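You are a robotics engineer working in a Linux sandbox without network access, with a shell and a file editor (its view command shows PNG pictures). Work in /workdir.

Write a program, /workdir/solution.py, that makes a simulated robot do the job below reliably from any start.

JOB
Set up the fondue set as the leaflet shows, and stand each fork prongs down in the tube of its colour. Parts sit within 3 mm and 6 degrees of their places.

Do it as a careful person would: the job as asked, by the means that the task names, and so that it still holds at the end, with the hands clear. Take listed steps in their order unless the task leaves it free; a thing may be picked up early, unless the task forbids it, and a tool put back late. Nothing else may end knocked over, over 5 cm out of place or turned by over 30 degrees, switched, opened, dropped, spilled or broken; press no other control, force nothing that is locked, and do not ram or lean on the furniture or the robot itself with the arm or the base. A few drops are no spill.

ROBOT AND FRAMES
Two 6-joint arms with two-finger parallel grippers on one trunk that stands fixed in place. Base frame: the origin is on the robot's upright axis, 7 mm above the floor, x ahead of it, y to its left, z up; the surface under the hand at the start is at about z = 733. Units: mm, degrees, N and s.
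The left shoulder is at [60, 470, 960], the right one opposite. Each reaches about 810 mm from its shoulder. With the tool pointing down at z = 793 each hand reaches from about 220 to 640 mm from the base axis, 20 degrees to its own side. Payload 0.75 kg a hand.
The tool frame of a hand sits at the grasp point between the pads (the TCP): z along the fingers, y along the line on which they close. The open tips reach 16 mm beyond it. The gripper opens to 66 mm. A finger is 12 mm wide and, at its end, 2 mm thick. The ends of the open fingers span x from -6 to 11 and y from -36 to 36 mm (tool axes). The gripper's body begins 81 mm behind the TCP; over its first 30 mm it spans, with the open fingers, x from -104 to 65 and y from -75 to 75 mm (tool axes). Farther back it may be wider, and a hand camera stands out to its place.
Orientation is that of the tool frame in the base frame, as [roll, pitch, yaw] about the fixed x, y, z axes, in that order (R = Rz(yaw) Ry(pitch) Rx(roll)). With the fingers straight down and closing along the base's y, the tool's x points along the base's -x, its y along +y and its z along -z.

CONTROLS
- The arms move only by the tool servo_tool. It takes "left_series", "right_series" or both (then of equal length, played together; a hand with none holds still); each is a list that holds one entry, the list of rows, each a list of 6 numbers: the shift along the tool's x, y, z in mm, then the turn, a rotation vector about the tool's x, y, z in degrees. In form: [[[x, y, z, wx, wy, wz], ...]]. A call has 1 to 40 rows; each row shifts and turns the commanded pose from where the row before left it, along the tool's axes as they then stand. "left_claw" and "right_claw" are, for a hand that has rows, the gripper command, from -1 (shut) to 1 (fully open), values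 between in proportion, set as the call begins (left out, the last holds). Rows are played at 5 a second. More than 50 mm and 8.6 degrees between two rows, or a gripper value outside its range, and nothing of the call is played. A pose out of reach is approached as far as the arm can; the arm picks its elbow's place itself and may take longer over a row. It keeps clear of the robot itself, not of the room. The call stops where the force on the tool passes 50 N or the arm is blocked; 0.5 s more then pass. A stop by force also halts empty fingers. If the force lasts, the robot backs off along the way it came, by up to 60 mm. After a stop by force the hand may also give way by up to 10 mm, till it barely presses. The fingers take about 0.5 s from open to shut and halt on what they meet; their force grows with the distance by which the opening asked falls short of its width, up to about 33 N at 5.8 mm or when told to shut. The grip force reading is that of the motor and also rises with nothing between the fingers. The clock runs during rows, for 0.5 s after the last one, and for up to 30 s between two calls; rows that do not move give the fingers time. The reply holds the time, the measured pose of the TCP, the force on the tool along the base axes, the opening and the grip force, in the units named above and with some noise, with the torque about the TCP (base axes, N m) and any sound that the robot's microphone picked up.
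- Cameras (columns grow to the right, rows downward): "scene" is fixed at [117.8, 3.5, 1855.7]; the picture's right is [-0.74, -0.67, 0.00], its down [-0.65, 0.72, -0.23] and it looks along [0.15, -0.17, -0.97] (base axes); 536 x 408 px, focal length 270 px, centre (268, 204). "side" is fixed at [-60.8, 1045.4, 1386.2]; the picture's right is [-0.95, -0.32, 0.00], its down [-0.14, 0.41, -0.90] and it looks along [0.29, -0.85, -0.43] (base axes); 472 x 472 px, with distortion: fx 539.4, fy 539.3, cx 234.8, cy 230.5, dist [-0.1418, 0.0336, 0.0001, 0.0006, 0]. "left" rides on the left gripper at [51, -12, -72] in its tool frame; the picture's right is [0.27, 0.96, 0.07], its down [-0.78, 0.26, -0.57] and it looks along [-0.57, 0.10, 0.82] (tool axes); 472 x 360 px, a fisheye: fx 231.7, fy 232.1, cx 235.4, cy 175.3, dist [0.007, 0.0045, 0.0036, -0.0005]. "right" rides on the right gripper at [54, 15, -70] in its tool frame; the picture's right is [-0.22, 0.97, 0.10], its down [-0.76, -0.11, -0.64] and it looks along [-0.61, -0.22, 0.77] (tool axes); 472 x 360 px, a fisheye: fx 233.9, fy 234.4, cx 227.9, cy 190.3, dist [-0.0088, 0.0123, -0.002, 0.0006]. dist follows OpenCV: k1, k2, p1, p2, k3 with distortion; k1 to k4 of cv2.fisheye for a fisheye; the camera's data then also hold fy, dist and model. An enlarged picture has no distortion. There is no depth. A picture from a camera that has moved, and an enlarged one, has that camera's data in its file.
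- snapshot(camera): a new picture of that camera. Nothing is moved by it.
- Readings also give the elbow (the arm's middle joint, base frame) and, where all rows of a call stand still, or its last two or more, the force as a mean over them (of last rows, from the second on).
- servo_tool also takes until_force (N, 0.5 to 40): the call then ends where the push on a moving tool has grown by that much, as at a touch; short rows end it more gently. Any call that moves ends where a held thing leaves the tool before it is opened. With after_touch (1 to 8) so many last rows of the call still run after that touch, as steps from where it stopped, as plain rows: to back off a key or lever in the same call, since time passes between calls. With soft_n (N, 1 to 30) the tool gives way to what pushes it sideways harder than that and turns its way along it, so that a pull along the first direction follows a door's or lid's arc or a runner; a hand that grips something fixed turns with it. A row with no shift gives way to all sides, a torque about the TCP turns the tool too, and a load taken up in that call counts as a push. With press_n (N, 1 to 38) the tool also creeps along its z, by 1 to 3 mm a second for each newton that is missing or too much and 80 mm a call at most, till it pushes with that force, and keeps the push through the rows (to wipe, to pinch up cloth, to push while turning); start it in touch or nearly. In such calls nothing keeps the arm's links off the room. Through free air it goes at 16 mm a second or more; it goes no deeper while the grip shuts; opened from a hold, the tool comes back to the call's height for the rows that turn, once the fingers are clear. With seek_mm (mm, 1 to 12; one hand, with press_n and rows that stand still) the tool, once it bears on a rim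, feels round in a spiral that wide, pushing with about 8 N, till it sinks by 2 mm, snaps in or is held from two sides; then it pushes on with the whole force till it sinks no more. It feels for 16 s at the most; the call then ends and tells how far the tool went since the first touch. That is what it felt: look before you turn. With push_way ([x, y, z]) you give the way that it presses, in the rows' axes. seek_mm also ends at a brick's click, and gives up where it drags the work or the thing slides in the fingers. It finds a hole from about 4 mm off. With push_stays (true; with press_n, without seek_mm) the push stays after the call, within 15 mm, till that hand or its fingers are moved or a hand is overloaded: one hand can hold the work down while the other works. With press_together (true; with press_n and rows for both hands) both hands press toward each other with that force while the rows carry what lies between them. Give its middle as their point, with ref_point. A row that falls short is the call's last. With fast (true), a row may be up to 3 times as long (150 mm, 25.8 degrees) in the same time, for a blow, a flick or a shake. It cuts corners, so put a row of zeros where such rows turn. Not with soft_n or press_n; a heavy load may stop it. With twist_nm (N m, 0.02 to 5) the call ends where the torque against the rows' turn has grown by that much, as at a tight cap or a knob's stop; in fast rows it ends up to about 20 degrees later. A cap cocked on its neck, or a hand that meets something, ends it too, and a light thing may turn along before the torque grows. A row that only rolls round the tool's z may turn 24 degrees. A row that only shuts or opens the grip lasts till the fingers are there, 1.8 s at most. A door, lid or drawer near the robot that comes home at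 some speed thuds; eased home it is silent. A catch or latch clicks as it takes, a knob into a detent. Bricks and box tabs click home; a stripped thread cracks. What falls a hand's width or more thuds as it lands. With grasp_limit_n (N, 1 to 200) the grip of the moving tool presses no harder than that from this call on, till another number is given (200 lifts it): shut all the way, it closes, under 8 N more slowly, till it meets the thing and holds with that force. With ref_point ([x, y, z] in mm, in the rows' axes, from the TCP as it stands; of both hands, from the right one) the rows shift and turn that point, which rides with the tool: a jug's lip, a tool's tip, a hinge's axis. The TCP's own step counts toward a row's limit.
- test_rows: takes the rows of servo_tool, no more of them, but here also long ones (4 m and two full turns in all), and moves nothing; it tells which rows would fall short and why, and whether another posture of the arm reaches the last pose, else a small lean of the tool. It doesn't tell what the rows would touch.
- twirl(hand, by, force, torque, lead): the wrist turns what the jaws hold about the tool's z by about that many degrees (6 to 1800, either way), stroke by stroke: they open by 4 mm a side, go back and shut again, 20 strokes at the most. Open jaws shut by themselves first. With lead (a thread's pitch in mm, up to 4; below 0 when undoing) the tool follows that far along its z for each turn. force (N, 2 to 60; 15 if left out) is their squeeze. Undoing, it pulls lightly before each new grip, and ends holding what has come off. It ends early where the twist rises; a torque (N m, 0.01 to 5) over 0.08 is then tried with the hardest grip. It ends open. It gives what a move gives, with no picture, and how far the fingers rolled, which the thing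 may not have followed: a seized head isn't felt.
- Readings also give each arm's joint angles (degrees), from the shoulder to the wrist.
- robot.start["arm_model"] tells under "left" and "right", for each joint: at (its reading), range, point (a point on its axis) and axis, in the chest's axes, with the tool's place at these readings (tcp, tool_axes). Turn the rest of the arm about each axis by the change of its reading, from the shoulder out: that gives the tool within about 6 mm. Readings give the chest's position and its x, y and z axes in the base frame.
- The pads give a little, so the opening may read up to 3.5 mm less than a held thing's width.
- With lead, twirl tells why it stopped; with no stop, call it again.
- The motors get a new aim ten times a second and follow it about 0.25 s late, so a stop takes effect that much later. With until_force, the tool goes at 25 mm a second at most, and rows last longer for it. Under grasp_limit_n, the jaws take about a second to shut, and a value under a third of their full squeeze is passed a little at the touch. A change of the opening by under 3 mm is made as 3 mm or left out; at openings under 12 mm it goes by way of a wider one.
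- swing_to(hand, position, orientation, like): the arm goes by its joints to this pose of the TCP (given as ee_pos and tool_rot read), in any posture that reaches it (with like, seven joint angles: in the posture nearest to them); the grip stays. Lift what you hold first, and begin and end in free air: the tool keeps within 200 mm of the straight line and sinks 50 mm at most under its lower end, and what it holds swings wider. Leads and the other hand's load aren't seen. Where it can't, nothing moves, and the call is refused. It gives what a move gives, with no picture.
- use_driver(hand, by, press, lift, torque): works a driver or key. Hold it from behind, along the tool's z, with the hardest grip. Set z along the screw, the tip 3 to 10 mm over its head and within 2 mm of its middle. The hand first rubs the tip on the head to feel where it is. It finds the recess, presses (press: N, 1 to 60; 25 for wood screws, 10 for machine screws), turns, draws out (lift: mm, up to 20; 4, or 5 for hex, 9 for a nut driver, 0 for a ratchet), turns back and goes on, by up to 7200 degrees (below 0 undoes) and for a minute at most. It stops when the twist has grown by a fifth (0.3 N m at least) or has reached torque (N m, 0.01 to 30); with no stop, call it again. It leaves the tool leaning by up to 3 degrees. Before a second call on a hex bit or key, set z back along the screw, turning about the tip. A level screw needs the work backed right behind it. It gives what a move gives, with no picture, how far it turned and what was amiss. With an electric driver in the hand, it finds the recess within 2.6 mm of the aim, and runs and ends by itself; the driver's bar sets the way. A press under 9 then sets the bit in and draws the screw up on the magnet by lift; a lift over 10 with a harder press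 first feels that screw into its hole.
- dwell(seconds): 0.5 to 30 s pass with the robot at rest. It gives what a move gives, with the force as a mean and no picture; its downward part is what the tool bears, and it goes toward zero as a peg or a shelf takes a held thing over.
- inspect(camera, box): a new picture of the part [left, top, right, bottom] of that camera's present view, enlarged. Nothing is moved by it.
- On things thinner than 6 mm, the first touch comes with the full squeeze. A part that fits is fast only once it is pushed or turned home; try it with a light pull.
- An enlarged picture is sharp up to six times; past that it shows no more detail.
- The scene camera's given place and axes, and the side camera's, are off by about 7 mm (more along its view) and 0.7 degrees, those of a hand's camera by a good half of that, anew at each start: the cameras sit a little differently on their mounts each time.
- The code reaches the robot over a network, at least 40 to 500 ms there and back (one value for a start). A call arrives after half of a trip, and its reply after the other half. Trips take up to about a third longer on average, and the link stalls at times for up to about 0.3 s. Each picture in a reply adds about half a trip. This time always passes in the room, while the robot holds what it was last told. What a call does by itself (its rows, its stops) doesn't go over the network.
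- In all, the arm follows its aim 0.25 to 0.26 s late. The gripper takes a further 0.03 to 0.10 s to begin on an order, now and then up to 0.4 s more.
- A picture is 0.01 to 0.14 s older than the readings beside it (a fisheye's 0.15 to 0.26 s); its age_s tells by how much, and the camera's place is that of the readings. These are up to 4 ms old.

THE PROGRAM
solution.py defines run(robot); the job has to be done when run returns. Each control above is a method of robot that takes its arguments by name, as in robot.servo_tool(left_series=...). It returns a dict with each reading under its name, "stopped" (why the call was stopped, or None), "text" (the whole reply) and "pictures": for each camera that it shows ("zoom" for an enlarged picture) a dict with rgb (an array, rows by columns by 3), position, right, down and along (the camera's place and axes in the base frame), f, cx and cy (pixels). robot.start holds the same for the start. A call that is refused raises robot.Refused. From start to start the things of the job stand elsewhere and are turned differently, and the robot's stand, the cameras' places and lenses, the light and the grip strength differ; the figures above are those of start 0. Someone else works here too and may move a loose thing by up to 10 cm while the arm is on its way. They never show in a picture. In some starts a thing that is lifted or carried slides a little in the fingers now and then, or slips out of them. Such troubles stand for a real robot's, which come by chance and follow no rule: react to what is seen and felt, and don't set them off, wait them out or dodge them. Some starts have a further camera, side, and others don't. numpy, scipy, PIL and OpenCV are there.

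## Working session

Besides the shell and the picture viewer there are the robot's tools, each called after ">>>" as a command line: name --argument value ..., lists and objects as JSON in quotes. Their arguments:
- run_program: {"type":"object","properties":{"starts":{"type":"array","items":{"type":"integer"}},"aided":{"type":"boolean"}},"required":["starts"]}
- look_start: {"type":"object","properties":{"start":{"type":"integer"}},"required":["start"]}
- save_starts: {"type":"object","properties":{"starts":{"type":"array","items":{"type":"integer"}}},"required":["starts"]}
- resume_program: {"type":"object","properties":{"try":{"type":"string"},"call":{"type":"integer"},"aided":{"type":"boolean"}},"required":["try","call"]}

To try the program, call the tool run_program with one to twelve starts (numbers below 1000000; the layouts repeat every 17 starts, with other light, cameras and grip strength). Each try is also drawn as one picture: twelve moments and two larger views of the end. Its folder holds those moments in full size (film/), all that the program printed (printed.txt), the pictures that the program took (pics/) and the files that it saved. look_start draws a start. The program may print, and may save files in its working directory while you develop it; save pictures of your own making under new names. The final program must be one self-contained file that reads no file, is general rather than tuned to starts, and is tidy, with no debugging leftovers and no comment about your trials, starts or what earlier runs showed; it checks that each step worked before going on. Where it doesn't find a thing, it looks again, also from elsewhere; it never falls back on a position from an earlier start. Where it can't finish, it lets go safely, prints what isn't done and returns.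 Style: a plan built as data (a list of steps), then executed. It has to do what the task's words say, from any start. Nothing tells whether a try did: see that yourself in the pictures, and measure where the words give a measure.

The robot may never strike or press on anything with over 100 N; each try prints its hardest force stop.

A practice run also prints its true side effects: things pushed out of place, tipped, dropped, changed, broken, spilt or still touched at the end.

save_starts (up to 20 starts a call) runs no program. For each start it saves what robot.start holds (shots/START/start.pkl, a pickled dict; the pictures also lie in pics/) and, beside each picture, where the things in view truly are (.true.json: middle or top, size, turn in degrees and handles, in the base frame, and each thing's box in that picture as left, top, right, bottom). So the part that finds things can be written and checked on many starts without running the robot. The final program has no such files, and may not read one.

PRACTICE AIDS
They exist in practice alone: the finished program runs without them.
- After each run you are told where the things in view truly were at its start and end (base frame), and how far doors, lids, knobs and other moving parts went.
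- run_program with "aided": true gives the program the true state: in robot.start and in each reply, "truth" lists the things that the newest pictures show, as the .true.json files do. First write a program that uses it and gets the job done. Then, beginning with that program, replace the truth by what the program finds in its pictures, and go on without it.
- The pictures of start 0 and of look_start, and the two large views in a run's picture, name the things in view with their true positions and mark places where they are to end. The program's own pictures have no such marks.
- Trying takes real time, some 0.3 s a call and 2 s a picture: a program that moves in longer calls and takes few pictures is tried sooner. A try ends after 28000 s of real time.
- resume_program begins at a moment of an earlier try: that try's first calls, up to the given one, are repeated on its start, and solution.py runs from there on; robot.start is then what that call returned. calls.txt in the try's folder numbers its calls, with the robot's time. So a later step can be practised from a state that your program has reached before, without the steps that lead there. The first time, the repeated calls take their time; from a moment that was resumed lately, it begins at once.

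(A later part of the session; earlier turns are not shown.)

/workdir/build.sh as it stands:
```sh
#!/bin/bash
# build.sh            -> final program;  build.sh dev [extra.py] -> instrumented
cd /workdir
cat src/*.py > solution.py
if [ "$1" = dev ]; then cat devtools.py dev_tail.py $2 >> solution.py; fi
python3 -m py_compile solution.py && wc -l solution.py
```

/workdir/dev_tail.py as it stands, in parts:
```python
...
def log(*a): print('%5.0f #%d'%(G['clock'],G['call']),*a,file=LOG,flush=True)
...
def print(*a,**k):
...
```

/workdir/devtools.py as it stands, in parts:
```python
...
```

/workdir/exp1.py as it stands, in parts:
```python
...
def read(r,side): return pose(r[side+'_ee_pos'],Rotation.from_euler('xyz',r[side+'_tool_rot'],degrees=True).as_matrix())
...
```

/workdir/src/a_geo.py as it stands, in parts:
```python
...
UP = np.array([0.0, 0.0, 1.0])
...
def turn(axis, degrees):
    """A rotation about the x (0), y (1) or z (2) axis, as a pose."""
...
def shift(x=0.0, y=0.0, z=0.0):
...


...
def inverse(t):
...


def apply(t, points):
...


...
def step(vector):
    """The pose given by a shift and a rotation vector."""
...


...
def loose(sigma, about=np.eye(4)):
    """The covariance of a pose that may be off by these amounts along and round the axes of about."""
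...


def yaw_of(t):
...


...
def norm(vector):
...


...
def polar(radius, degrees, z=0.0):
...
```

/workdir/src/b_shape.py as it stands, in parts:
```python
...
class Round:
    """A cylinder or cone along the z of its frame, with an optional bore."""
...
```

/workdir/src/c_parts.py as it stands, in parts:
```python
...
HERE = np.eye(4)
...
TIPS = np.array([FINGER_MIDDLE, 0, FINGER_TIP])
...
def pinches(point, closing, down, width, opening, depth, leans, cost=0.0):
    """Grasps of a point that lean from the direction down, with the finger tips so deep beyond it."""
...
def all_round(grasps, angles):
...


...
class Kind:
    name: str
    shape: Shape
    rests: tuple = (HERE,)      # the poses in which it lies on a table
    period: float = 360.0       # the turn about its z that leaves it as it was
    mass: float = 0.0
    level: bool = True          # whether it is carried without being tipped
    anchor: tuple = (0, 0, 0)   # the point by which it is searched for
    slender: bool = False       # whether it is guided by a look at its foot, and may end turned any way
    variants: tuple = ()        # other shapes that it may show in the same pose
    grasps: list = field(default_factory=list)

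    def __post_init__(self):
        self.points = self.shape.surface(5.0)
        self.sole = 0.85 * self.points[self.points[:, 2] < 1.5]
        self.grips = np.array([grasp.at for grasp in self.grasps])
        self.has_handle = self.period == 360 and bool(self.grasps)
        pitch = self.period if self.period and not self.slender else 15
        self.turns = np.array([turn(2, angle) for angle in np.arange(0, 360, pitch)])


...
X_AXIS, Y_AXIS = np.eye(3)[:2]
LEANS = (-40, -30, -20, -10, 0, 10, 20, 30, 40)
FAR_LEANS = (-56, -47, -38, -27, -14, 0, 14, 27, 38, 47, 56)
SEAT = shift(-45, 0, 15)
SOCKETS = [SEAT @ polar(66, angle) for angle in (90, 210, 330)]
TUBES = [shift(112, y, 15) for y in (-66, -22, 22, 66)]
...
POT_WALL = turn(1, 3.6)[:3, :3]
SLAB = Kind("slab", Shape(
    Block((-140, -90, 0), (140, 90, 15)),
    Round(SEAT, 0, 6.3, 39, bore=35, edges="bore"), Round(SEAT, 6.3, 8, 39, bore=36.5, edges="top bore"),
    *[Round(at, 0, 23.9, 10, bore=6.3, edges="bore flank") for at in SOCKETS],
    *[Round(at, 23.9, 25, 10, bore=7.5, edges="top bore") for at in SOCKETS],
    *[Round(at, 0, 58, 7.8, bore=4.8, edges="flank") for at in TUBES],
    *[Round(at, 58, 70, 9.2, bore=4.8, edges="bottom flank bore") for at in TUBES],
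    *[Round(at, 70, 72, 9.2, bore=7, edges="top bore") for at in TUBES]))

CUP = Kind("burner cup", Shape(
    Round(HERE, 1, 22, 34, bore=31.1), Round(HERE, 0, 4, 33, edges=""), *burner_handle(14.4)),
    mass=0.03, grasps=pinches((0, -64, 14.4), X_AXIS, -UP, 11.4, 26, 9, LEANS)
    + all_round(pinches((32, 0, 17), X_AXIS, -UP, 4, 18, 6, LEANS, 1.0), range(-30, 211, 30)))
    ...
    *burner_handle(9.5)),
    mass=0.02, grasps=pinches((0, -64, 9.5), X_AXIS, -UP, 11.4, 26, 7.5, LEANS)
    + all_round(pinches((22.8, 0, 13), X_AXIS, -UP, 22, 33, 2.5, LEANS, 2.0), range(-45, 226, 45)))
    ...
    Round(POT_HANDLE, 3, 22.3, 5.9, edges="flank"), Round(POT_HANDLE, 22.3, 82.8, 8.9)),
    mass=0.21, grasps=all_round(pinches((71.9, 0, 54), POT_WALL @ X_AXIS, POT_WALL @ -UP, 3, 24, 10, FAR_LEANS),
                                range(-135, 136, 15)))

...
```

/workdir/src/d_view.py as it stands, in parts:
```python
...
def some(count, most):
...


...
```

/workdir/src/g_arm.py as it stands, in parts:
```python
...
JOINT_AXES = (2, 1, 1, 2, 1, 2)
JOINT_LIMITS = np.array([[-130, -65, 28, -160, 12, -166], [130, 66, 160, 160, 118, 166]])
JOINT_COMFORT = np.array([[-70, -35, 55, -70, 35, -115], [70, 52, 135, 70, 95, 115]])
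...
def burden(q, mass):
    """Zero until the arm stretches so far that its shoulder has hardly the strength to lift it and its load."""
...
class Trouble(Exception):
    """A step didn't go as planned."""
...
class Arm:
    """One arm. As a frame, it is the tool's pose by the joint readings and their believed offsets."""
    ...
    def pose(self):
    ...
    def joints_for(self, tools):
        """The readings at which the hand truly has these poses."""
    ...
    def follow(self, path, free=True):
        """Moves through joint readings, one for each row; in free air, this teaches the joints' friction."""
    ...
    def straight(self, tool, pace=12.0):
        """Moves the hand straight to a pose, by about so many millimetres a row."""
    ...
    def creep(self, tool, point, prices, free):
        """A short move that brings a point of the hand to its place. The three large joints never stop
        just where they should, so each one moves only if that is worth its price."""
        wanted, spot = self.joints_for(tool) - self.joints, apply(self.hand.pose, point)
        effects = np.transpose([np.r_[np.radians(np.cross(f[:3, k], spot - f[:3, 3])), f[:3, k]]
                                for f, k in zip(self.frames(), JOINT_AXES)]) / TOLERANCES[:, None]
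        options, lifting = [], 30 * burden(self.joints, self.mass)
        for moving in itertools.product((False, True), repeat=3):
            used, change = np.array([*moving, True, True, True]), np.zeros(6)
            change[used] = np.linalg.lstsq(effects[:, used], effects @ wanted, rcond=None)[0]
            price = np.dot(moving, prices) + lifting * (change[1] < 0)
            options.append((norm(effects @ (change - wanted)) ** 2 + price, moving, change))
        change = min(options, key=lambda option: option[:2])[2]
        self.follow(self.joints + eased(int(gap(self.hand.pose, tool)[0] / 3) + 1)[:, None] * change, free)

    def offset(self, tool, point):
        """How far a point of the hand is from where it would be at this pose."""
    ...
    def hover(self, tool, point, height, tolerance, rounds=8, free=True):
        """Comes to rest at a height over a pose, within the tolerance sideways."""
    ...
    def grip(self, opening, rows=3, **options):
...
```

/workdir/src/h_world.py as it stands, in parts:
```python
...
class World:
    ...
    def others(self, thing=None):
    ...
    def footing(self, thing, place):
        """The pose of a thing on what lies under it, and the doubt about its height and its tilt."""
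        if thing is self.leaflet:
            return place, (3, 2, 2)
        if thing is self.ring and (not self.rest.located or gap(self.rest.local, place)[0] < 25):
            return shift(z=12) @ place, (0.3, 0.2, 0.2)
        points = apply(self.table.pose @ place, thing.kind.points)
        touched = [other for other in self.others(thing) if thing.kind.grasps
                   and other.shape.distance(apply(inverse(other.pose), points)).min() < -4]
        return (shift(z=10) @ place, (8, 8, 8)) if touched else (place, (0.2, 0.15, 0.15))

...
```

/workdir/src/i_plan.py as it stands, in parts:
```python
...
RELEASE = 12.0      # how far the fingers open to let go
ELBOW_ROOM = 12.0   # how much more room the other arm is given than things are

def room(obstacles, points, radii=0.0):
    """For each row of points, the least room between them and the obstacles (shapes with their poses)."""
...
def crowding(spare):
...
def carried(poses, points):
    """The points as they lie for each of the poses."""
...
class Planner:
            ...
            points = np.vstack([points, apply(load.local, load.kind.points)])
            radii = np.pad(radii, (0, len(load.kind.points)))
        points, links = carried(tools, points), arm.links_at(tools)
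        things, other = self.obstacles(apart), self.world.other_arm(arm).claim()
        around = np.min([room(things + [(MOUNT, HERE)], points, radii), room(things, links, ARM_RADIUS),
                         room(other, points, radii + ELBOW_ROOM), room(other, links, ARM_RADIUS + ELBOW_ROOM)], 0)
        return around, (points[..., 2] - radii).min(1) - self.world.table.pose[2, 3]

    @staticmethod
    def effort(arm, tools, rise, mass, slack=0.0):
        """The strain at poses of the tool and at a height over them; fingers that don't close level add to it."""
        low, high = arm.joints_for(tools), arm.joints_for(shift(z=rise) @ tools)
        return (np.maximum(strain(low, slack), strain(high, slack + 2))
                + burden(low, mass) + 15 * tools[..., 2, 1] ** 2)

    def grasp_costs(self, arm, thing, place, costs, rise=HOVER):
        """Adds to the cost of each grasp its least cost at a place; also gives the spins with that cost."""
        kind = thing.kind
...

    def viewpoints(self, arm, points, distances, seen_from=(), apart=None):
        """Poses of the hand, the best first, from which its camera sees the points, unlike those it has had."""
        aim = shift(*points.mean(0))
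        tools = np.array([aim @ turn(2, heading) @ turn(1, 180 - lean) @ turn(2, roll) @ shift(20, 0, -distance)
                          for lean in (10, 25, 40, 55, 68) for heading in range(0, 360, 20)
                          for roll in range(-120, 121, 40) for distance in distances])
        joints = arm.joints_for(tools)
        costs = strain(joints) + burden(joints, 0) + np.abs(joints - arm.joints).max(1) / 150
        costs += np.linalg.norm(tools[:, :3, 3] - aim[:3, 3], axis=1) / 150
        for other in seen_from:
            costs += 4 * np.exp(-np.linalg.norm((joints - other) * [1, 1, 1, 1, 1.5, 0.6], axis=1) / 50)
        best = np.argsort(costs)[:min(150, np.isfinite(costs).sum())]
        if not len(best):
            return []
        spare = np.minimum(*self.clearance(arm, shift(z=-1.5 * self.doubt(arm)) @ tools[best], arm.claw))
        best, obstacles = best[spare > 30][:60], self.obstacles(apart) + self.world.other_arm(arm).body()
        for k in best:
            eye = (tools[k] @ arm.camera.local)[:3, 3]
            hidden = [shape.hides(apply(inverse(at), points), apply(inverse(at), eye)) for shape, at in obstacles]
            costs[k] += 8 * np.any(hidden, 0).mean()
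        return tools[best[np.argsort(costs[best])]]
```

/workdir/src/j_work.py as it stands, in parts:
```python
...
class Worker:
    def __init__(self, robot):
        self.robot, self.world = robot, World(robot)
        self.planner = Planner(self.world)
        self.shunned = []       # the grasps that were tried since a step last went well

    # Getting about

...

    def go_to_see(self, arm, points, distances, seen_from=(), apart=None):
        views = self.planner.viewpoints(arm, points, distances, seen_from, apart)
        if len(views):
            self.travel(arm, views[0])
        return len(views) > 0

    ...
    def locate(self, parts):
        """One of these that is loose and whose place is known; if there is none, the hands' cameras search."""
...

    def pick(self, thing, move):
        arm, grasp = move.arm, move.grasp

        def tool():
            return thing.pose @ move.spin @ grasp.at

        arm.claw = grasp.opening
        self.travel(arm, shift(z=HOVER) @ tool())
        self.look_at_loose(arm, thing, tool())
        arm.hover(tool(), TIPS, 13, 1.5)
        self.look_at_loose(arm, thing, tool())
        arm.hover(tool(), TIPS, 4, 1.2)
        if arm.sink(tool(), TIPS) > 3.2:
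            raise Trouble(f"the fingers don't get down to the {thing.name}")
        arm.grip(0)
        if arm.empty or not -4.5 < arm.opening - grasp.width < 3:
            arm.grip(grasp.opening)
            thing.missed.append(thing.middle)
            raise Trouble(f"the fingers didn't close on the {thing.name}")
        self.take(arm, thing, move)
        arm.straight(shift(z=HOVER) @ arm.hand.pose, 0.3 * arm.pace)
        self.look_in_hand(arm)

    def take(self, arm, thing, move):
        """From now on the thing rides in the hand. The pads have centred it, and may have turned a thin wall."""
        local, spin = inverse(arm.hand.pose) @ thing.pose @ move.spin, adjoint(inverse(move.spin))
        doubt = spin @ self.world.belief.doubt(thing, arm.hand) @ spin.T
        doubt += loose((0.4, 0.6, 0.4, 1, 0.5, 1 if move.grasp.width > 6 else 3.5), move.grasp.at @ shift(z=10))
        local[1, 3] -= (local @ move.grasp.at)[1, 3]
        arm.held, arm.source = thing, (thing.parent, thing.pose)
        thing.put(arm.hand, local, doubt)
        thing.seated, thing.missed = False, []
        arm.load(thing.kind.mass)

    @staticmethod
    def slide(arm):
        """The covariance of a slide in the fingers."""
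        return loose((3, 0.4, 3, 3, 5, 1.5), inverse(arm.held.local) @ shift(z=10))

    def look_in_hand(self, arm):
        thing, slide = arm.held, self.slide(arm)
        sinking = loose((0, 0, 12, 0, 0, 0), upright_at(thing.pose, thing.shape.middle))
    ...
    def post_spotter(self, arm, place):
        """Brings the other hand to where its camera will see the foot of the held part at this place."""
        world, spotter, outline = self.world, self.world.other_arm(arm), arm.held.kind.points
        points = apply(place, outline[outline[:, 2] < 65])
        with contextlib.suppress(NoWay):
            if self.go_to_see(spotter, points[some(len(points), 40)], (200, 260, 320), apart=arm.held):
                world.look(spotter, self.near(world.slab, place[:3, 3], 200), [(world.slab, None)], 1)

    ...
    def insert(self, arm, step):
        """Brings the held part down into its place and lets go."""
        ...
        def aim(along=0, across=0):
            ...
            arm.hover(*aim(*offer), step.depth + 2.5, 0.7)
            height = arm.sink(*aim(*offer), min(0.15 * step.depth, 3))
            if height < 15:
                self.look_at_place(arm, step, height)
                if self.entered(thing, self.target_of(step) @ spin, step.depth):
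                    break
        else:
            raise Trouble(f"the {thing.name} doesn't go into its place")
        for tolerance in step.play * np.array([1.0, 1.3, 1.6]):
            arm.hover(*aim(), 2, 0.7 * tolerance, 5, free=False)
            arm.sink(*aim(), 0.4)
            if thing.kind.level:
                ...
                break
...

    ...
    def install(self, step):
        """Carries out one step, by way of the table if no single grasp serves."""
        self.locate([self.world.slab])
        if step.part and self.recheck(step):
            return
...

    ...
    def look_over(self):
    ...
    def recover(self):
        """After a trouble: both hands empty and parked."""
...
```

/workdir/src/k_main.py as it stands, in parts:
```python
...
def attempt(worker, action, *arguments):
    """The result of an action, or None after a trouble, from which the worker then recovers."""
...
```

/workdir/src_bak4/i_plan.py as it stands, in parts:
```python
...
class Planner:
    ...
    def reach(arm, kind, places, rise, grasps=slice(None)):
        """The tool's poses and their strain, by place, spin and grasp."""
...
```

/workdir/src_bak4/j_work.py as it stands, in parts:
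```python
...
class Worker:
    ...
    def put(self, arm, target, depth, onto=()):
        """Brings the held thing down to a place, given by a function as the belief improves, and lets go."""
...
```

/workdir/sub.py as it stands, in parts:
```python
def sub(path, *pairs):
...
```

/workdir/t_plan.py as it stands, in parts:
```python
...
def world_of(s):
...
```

```bash
cd /workdir && cat > /tmp/e.py <<'E'
import sys; sys.path.insert(0,'/workdir')
from sub import *
sub('src/g_arm.py',("options, lifting = [], 30 * burden(self.joints, self.mass)","options, lifting = [], 25 * (self.mass * burden(self.joints, self.mass) > 1.3)"))
sub('src/c_parts.py',("""        self.has_handle = self.period == 360 and bool(self.grasps)
""",""),
("""    variants: tuple = ()  ""","""    has_handle: bool = False    # whether it is round but for a handle
    variants: tuple = ()  """),
("""    *[Round(at, 70, 72, 9.2, bore=7, edges="top bore") for at in TUBES]))
""","""    *[Round(at, 70, 72, 9.2, bore=7, edges="top bore") for at in TUBES]),
    grasps=[grasp for at, angle in itertools.product(SOCKETS, range(0, 180, 20))
            for grasp in pinches(apply(at, 15 * UP), turn(2, angle)[:3, 0], -UP, 20, 32, 7, LEANS,
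                                 norm(at[:2, 3]) / 20)])
"""),
("    mass=0.03, grasps=pinches((0, -64","    mass=0.03, has_handle=True, grasps=pinches((0, -64"),
("    mass=0.02, grasps=pinches((0, -64","    mass=0.02, has_handle=True, grasps=pinches((0, -64"),
("""    mass=0.21, grasps=all_round(pinches((71.9, 0, 54), POT_WALL @ X_AXIS, POT_WALL @ -UP, 3, 24, 10, FAR_LEANS),
                                range(-135, 136, 15)))""","""    mass=0.21, has_handle=True,
    grasps=all_round(pinches((71.9, 0, 54), POT_WALL @ X_AXIS, POT_WALL @ -UP, 3, 24, 10, FAR_LEANS),
                     range(-135, 136, 15)))"""))
sub('src/h_world.py',("if thing.kind.grasps\n","if thing.kind.mass\n"))
sub('src/i_plan.py',("""ELBOW_ROOM = 12.0   #""","""REACH = 703.0       # how far from a shoulder the slab's seat may lie
ELBOW_ROOM = 12.0   #"""),
("""    @staticmethod
    def cheapest(""",'''    def slab_move(self):
        """A move that slides the slab nearer, if it lies beyond reach."""
        slab, arms = self.world.slab, self.world.arms
        places = np.array([HERE, *(polar(45, angle) for angle in range(0, 360, 10))]) @ slab.pose
        reaches = np.min([np.linalg.norm((places @ SEAT - arm.shoulder)[:, :2, 3], axis=1) for arm in arms], 0)
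        if reaches[0] < REACH:
            return None
        around = [(thing.shape, thing.pose) for thing in self.world.others(slab) if thing.parent is not slab]
        spot = places[np.argmin(reaches / 10 + crowding(room(around, carried(places, SLAB.points))))]
        own = np.array([grasp.cost for grasp in SLAB.grasps])
        best = min((self.cheapest(arm, SLAB, *self.grasp_costs(arm, slab, slab.pose, own), spot) for arm in arms),
                   key=lambda move: move.cost)
        return best if np.isfinite(best.cost) else None

    @staticmethod
    def cheapest('''),
("seen_from=(), apart=None):\n        \"\"\"Poses of the hand, the best first, from which its camera sees the points, unlike those it has had.\"\"\"",
 "seen_from=(), apart=None, along=np.zeros(3)):\n        \"\"\"Poses of the hand from which its camera sees the points. The best come first: those that are\n        unlike the ones it has had, and that look along a given line.\"\"\""),
("""        costs += np.linalg.norm(tools[:, :3, 3] - aim[:3, 3], axis=1) / 150
""","""        costs += np.linalg.norm(tools[:, :3, 3] - aim[:3, 3], axis=1) / 150 + 8 * (1 - abs(tools[:, :3, 2] @ along)) ** 2
"""))
sub('src/j_work.py',("""    def go_to_see(self, arm, points, distances, seen_from=(), apart=None):
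        views = self.planner.viewpoints(arm, points, distances, seen_from, apart)
""","""    def go_to_see(self, arm, points, distances, seen_from=(), apart=None, along=np.zeros(3)):
        views = self.planner.viewpoints(arm, points, distances, seen_from, apart, along)
"""),
("""            if self.go_to_see(spotter, points[some(len(points), 40)], (200, 260, 320), apart=arm.held):
""","""            if self.go_to_see(spotter, points[some(len(points), 40)], (200, 260, 320), apart=arm.held,
                              along=arm.hand.pose[:3, 1]):
"""),
("""        self.shunned = []       # the grasps that were tried since a step last went well
""","""        self.shunned = []       # the grasps that were tried since a step last went well
        self.slides_left = 4
"""),
("""    def pick(self, thing, move):
""",'''    def seize(self, thing, move):
        """Brings the fingers round a thing and shuts them."""
'''),
("""            raise Trouble(f"the fingers didn't close on the {thing.name}")
        self.take(arm, thing, move)
""",'''            raise Trouble(f"the fingers didn't close on the {thing.name}")

    def draw_in_slab(self):
        """Slides the slab nearer if it has been pushed out of the arms' reach."""
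        world, slab = self.world, self.locate([self.world.slab])
        while self.slides_left and (move := self.planner.slab_move()):
            self.slides_left -= 1
            self.seize(slab, move)
            arm, start = move.arm, move.arm.hand.pose
            with contextlib.suppress(Trouble):
                arm.straight(move.spot @ inverse(slab.pose) @ start, 3)
                arm.follow([arm.joints], free=False)
            arm.grip(move.grasp.opening)
            slab.put(world.table, shift(*arm.offset(start, TIPS)[:2]) @ slab.local, loose((5, 5, 0.2, 0.1, 0.1, 6)))
            self.recover()
            self.look_over()
            self.locate([slab])

    def pick(self, thing, move):
        arm = move.arm
        self.seize(thing, move)
        self.take(arm, thing, move)
'''),
("""        self.locate([self.world.slab])
        if step.part and""","""        self.draw_in_slab()
        if step.part and"""),
("""        for tolerance in step.play * np.array([1.0, 1.3, 1.6]):
            arm.hover(*aim(), 2, 0.7 * tolerance, 5, free=False)
""","""        for lift, tolerance in zip((2, 3.5, 4.5), step.play * np.array([1.0, 1.3, 1.6])):
            arm.hover(*aim(), lift, 0.7 * tolerance, 5, free=False)
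"""))
sub('src/g_arm.py',("[130, 66, 160, 160, 118, 166]","[130, 67, 160, 160, 118, 166]"))
E
python3 /tmp/e.py; cat > /tmp/t.py <<'E'
exec(open('t_plan.py').read().split("if __name__")[0])
for s in range(17):
    w=world_of(s); print(s,round(min(norm((w.slab.pose@SEAT-a.shoulder)[:2,3]) for a in w.arms)),round(max(min(norm((w.slab.pose@k-a.shoulder)[:2,3]) for a in w.arms) for k in SOCKETS)),round(max(min(norm((w.slab.pose@k-a.shoulder)[:2,3]) for a in w.arms) for k in TUBES)),end=' | ')
w=world_of(2); w.slab.nominal=shift(56,23)@w.slab.nominal; m=Planner(w).slab_move(); print(m.cost,m.arm.side,m.grasp.at[:3,3],(m.spot-w.slab.pose)[:2,3],m.arm.joints_for(w.slab.pose@m.grasp.at))
E
python3 /tmp/t.py; cat > x_drag.py <<'E'
REACH=660
def experiment(robot):
    k=Worker(robot); w=k.world
    for _ in range(3):
        if attempt(k,k.prepare): break
    k.slides_left=2
    old=Arm.straight
    def st(arm,*a,**kw):
        old(arm,*a,**kw); log('F',G['reply'][arm.side+'_wrist_force'],[(t['centre'],t['yaw'],t['tilt']) for t in G['truth'] if t['name']=='slate slab'])
    Arm.straight=st
    log('slab',w.slab.pose[:3,3],yaw_of(w.slab.pose)); attempt(k,k.draw_in_slab); log('slab',w.slab.pose[:3,3],yaw_of(w.slab.pose))
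E
./build.sh dev x_drag.py
```

```text
0 482 548 653 | 1 647 705 648 | 2 650 709 657 | 3 652 717 589 | 4 563 602 491 | 5 622 676 603 | 6 663 707 659 | 7 685 730 631 | 8 659 713 641 | 9 552 616 669 | 10 663 716 640 | 11 695 748 672 | 12 665 719 648 | 13 664 706 598 | 14 673 739 578 | 15 682 732 641 | 16 633 673 560 | 3.4202561417888635 right [ 12.16 -42.66  36.84] [-34.47 -28.93] [  42.29   54.34   68.68  -43.03   27.44 -117.1 ]
2401 solution.py
```

>>> run_program --starts '[2,7,14]' --aided true

```text
start 2: the program ran to its end; ended at 101 s after 60 calls; force stops 0; side effects: none; picture: runs/031_start2/film.png
truly, at the start (base frame, mm): slate slab middle [560.0, -86.0, 777.0], turned -77.0 degrees; burner cup middle [345.0, -143.0, 744.0], turned -177.0 degrees; fuel paste tin middle [405.0, -233.0, 747.0], turned -73.0 degrees; burner cover middle [353.0, 48.0, 741.0], turned -29.0 degrees; stove leg middle [435.0, -406.0, 783.0], turned -150.0 degrees; stove leg middle [425.0, -447.0, 783.0], turned -45.0 degrees; stove leg middle [415.0, -487.0, 783.0], turned 27.0 degrees; iron ring middle [544.0, 170.0, 748.0], turned -54.0 degrees; small caquelon middle [642.0, -370.0, 767.0], turned -102.0 degrees; long fork middle [326.0, 221.0, 739.0], turned 84.0 degrees; long fork middle [281.0, 134.0, 739.0], turned 90.0 degrees; long fork middle [374.0, 223.0, 739.0], turned 96.0 degrees; long fork middle [441.0, 231.0, 739.0], turned 79.0 degrees; leg block middle [425.0, -447.0, 746.0], turned -104.0 degrees; wooden rest middle [541.0, 173.0, 739.0], turned -89.0 degrees
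truly, at the end (base frame, mm): slate slab middle [560.0, -86.0, 777.0], turned -77.0 degrees; burner cup middle [345.0, -143.0, 744.0], turned -177.0 degrees; fuel paste tin middle [405.0, -233.0, 747.0], turned -73.0 degrees; burner cover middle [353.0, 48.0, 741.0], turned -29.0 degrees; stove leg middle [435.0, -406.0, 783.0], turned -150.0 degrees; stove leg middle [425.0, -447.0, 783.0], turned -45.0 degrees; stove leg middle [415.0, -487.0, 783.0], turned 27.0 degrees; iron ring middle [544.0, 170.0, 748.0], turned -54.0 degrees; small caquelon middle [642.0, -370.0, 767.0], turned -102.0 degrees; long fork middle [326.0, 221.0, 739.0], turned 84.0 degrees; long fork middle [281.0, 134.0, 739.0], turned 90.0 degrees; long fork middle [374.0, 223.0, 739.0], turned 96.0 degrees; long fork middle [441.0, 231.0, 739.0], turned 79.0 degrees; leg block middle [425.0, -447.0, 746.0], turned -104.0 degrees

start 7: the program ran to its end; ended at 151 s after 100 calls; force stops 0; side effects: none; picture: runs/031_start7/film.png
truly, at the start (base frame, mm): slate slab middle [634.0, -161.0, 782.0], turned -107.0 degrees; burner cup middle [452.0, -151.0, 750.0], turned -100.0 degrees; fuel paste tin middle [441.0, -282.0, 753.0], turned -127.0 degrees; burner cover middle [443.0, -8.0, 746.0], turned 160.0 degrees; stove leg middle [404.0, -379.0, 788.0], turned -172.0 degrees; stove leg middle [421.0, -418.0, 788.0], turned -131.0 degrees; stove leg middle [438.0, -456.0, 788.0], turned -89.0 degrees; iron ring middle [656.0, 147.0, 753.0], turned 92.0 degrees; small caquelon middle [594.0, -505.0, 772.0], turned 93.0 degrees; long fork middle [456.0, 189.0, 745.0], turned -103.0 degrees; long fork middle [500.0, 160.0, 745.0], turned -94.0 degrees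; long fork middle [534.0, 99.0, 745.0], turned -92.0 degrees; long fork middle [412.0, 184.0, 745.0], turned -91.0 degrees; leg block middle [421.0, -418.0, 751.0], turned -67.0 degrees
truly, at the end (base frame, mm): slate slab middle [604.0, -191.0, 782.0], turned -108.0 degrees; burner cup middle [452.0, -151.0, 750.0], turned -100.0 degrees; fuel paste tin middle [441.0, -282.0, 753.0], turned -127.0 degrees; burner cover middle [405.0, -61.0, 746.0], turned 162.0 degrees; stove leg middle [404.0, -379.0, 788.0], turned -172.0 degrees; stove leg middle [421.0, -418.0, 788.0], turned -131.0 degrees; stove leg middle [438.0, -456.0, 788.0], turned -89.0 degrees; iron ring middle [656.0, 147.0, 753.0], turned 92.0 degrees; small caquelon middle [594.0, -505.0, 772.0], turned 93.0 degrees; long fork middle [456.0, 189.0, 745.0], turned -103.0 degrees; long fork middle [500.0, 160.0, 745.0], turned -94.0 degrees; long fork middle [534.0, 99.0, 745.0], turned -92.0 degrees; long fork middle [412.0, 184.0, 745.0], turned -91.0 degrees

start 14: the program ran to its end; ended at 166 s after 99 calls; force stops 0; side effects: none; picture: runs/031_start14/film.png
truly, at the start (base frame, mm): slate slab middle [538.0, -55.0, 783.0], turned -168.0 degrees; burner cup middle [604.0, -226.0, 751.0], turned 100.0 degrees; fuel paste tin middle [336.0, -102.0, 754.0], turned 27.0 degrees; burner cover middle [277.0, 15.0, 747.0], turned 6.0 degrees; stove leg middle [353.0, -265.0, 789.0], turned -135.0 degrees; stove leg middle [345.0, -307.0, 789.0], turned -33.0 degrees; stove leg middle [338.0, -348.0, 789.0], turned 62.0 degrees; iron ring middle [502.0, 176.0, 754.0], turned -84.0 degrees; small caquelon middle [610.0, -434.0, 773.0], turned 125.0 degrees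; long fork middle [301.0, 237.0, 746.0], turned -102.0 degrees; long fork middle [392.0, 216.0, 746.0], turned -85.0 degrees; long fork middle [338.0, 117.0, 746.0], turned -95.0 degrees; long fork middle [216.0, 209.0, 746.0], turned -93.0 degrees; leg block middle [345.0, -307.0, 752.0], turned -100.0 degrees; wooden rest middle [498.0, 179.0, 746.0], turned -92.0 degrees
truly, at the end (base frame, mm): slate slab middle [513.0, -91.0, 783.0], turned -166.0 degrees; burner cup middle [604.0, -226.0, 751.0], turned 100.0 degrees; fuel paste tin middle [336.0, -102.0, 754.0], turned 27.0 degrees; burner cover middle [277.0, 15.0, 747.0], turned 6.0 degrees; stove leg middle [353.0, -265.0, 789.0], turned -135.0 degrees; stove leg middle [345.0, -307.0, 789.0], turned -33.0 degrees; stove leg middle [338.0, -348.0, 789.0], turned 62.0 degrees; iron ring middle [502.0, 176.0, 754.0], turned -84.0 degrees; small caquelon middle [610.0, -434.0, 773.0], turned 125.0 degrees; long fork middle [301.0, 237.0, 746.0], turned -102.0 degrees; long fork middle [392.0, 216.0, 746.0], turned -85.0 degrees; long fork middle [338.0, 117.0, 746.0], turned -95.0 degrees; long fork middle [216.0, 209.0, 746.0], turned -93.0 degrees
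```

```bash
cd /workdir && grep -E " F |slab \[|TROUBLE|find burner cover|grip" runs/031_start7/log.txt runs/031_start14/log.txt -h | grep -v -E "grip (30|42|54|66)" | cut -c1-120
```

```text
    6 #15 find burner cover (array([437.1, -23.7, 741.6]), 0, 'true [ -90.5 -227.4    7.5] yaw -93 tilt 0 belief-true [ 
  104 #68 find burner cover (array([402.5, -71.9, 747.2]), 0, 'true [ -28.7 -248.2    7.5] yaw -91 tilt 0 belief-true [ 
  104 #68 slab [ 634.2 -165.3  738.9] -108.02143338125968
  132 #81    grip 0 -> 19.2 32.4
  136 #82 F [19.0, 14.3, -7.3] [([604.0, -191.0, 782.0], -108.0, 0)]
  139 #84    grip 32 -> 31.9 0.1
  141 #85 F [-1.7, -0.4, -8.4] [([604.0, -191.0, 782.0], -108.0, 0)]
  148 #100 slab [ 603.2 -195.7  739. ] -108.03597359895035
    6 #14 find burner cover (array([273. ,  21.1, 739.9]), 0, 'true [ 240.7 -122.7    7.5] yaw 174 tilt 0 belief-true [ 
  110 #66 slab [537.6 -57.7 737.7] -168.25535022074195
  143 #81    grip 0 -> 19.3 24.0
  148 #82 F [19.2, 16.5, -9.3] [([513.0, -91.0, 783.0], -166.0, 0)]
  150 #84    grip 32 -> 32.2 0.1
  153 #85 F [-1.9, -0.3, -7.2] [([513.0, -91.0, 783.0], -166.0, 0)]
  160 #99 slab [513.4 -94.1 737.3] -168.21799188570338
```

```bash
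cd /workdir && ls runs/031_start7 | grep -v -E "^[os][0-9]+.jpg"; ls runs/031_start7/film | head -20; tail -3 runs/031_start7/calls.txt | cut -c1-200; ./build.sh dev
```

```text
calls.txt
film
film.png
log.txt
moves.pkl
pics
printed.txt
solution.py
start.pkl
00_0s.png
01_6s.png
02_37s.png
03_50s.png
04_62s.png
05_74s.png
06_79s.png
07_96s.png
08_104s.png
09_124s.png
10_141s.png
11_151s.png
98 150.1 s inspect
99 150.3 s inspect
100 150.6 s inspect
2390 solution.py
```

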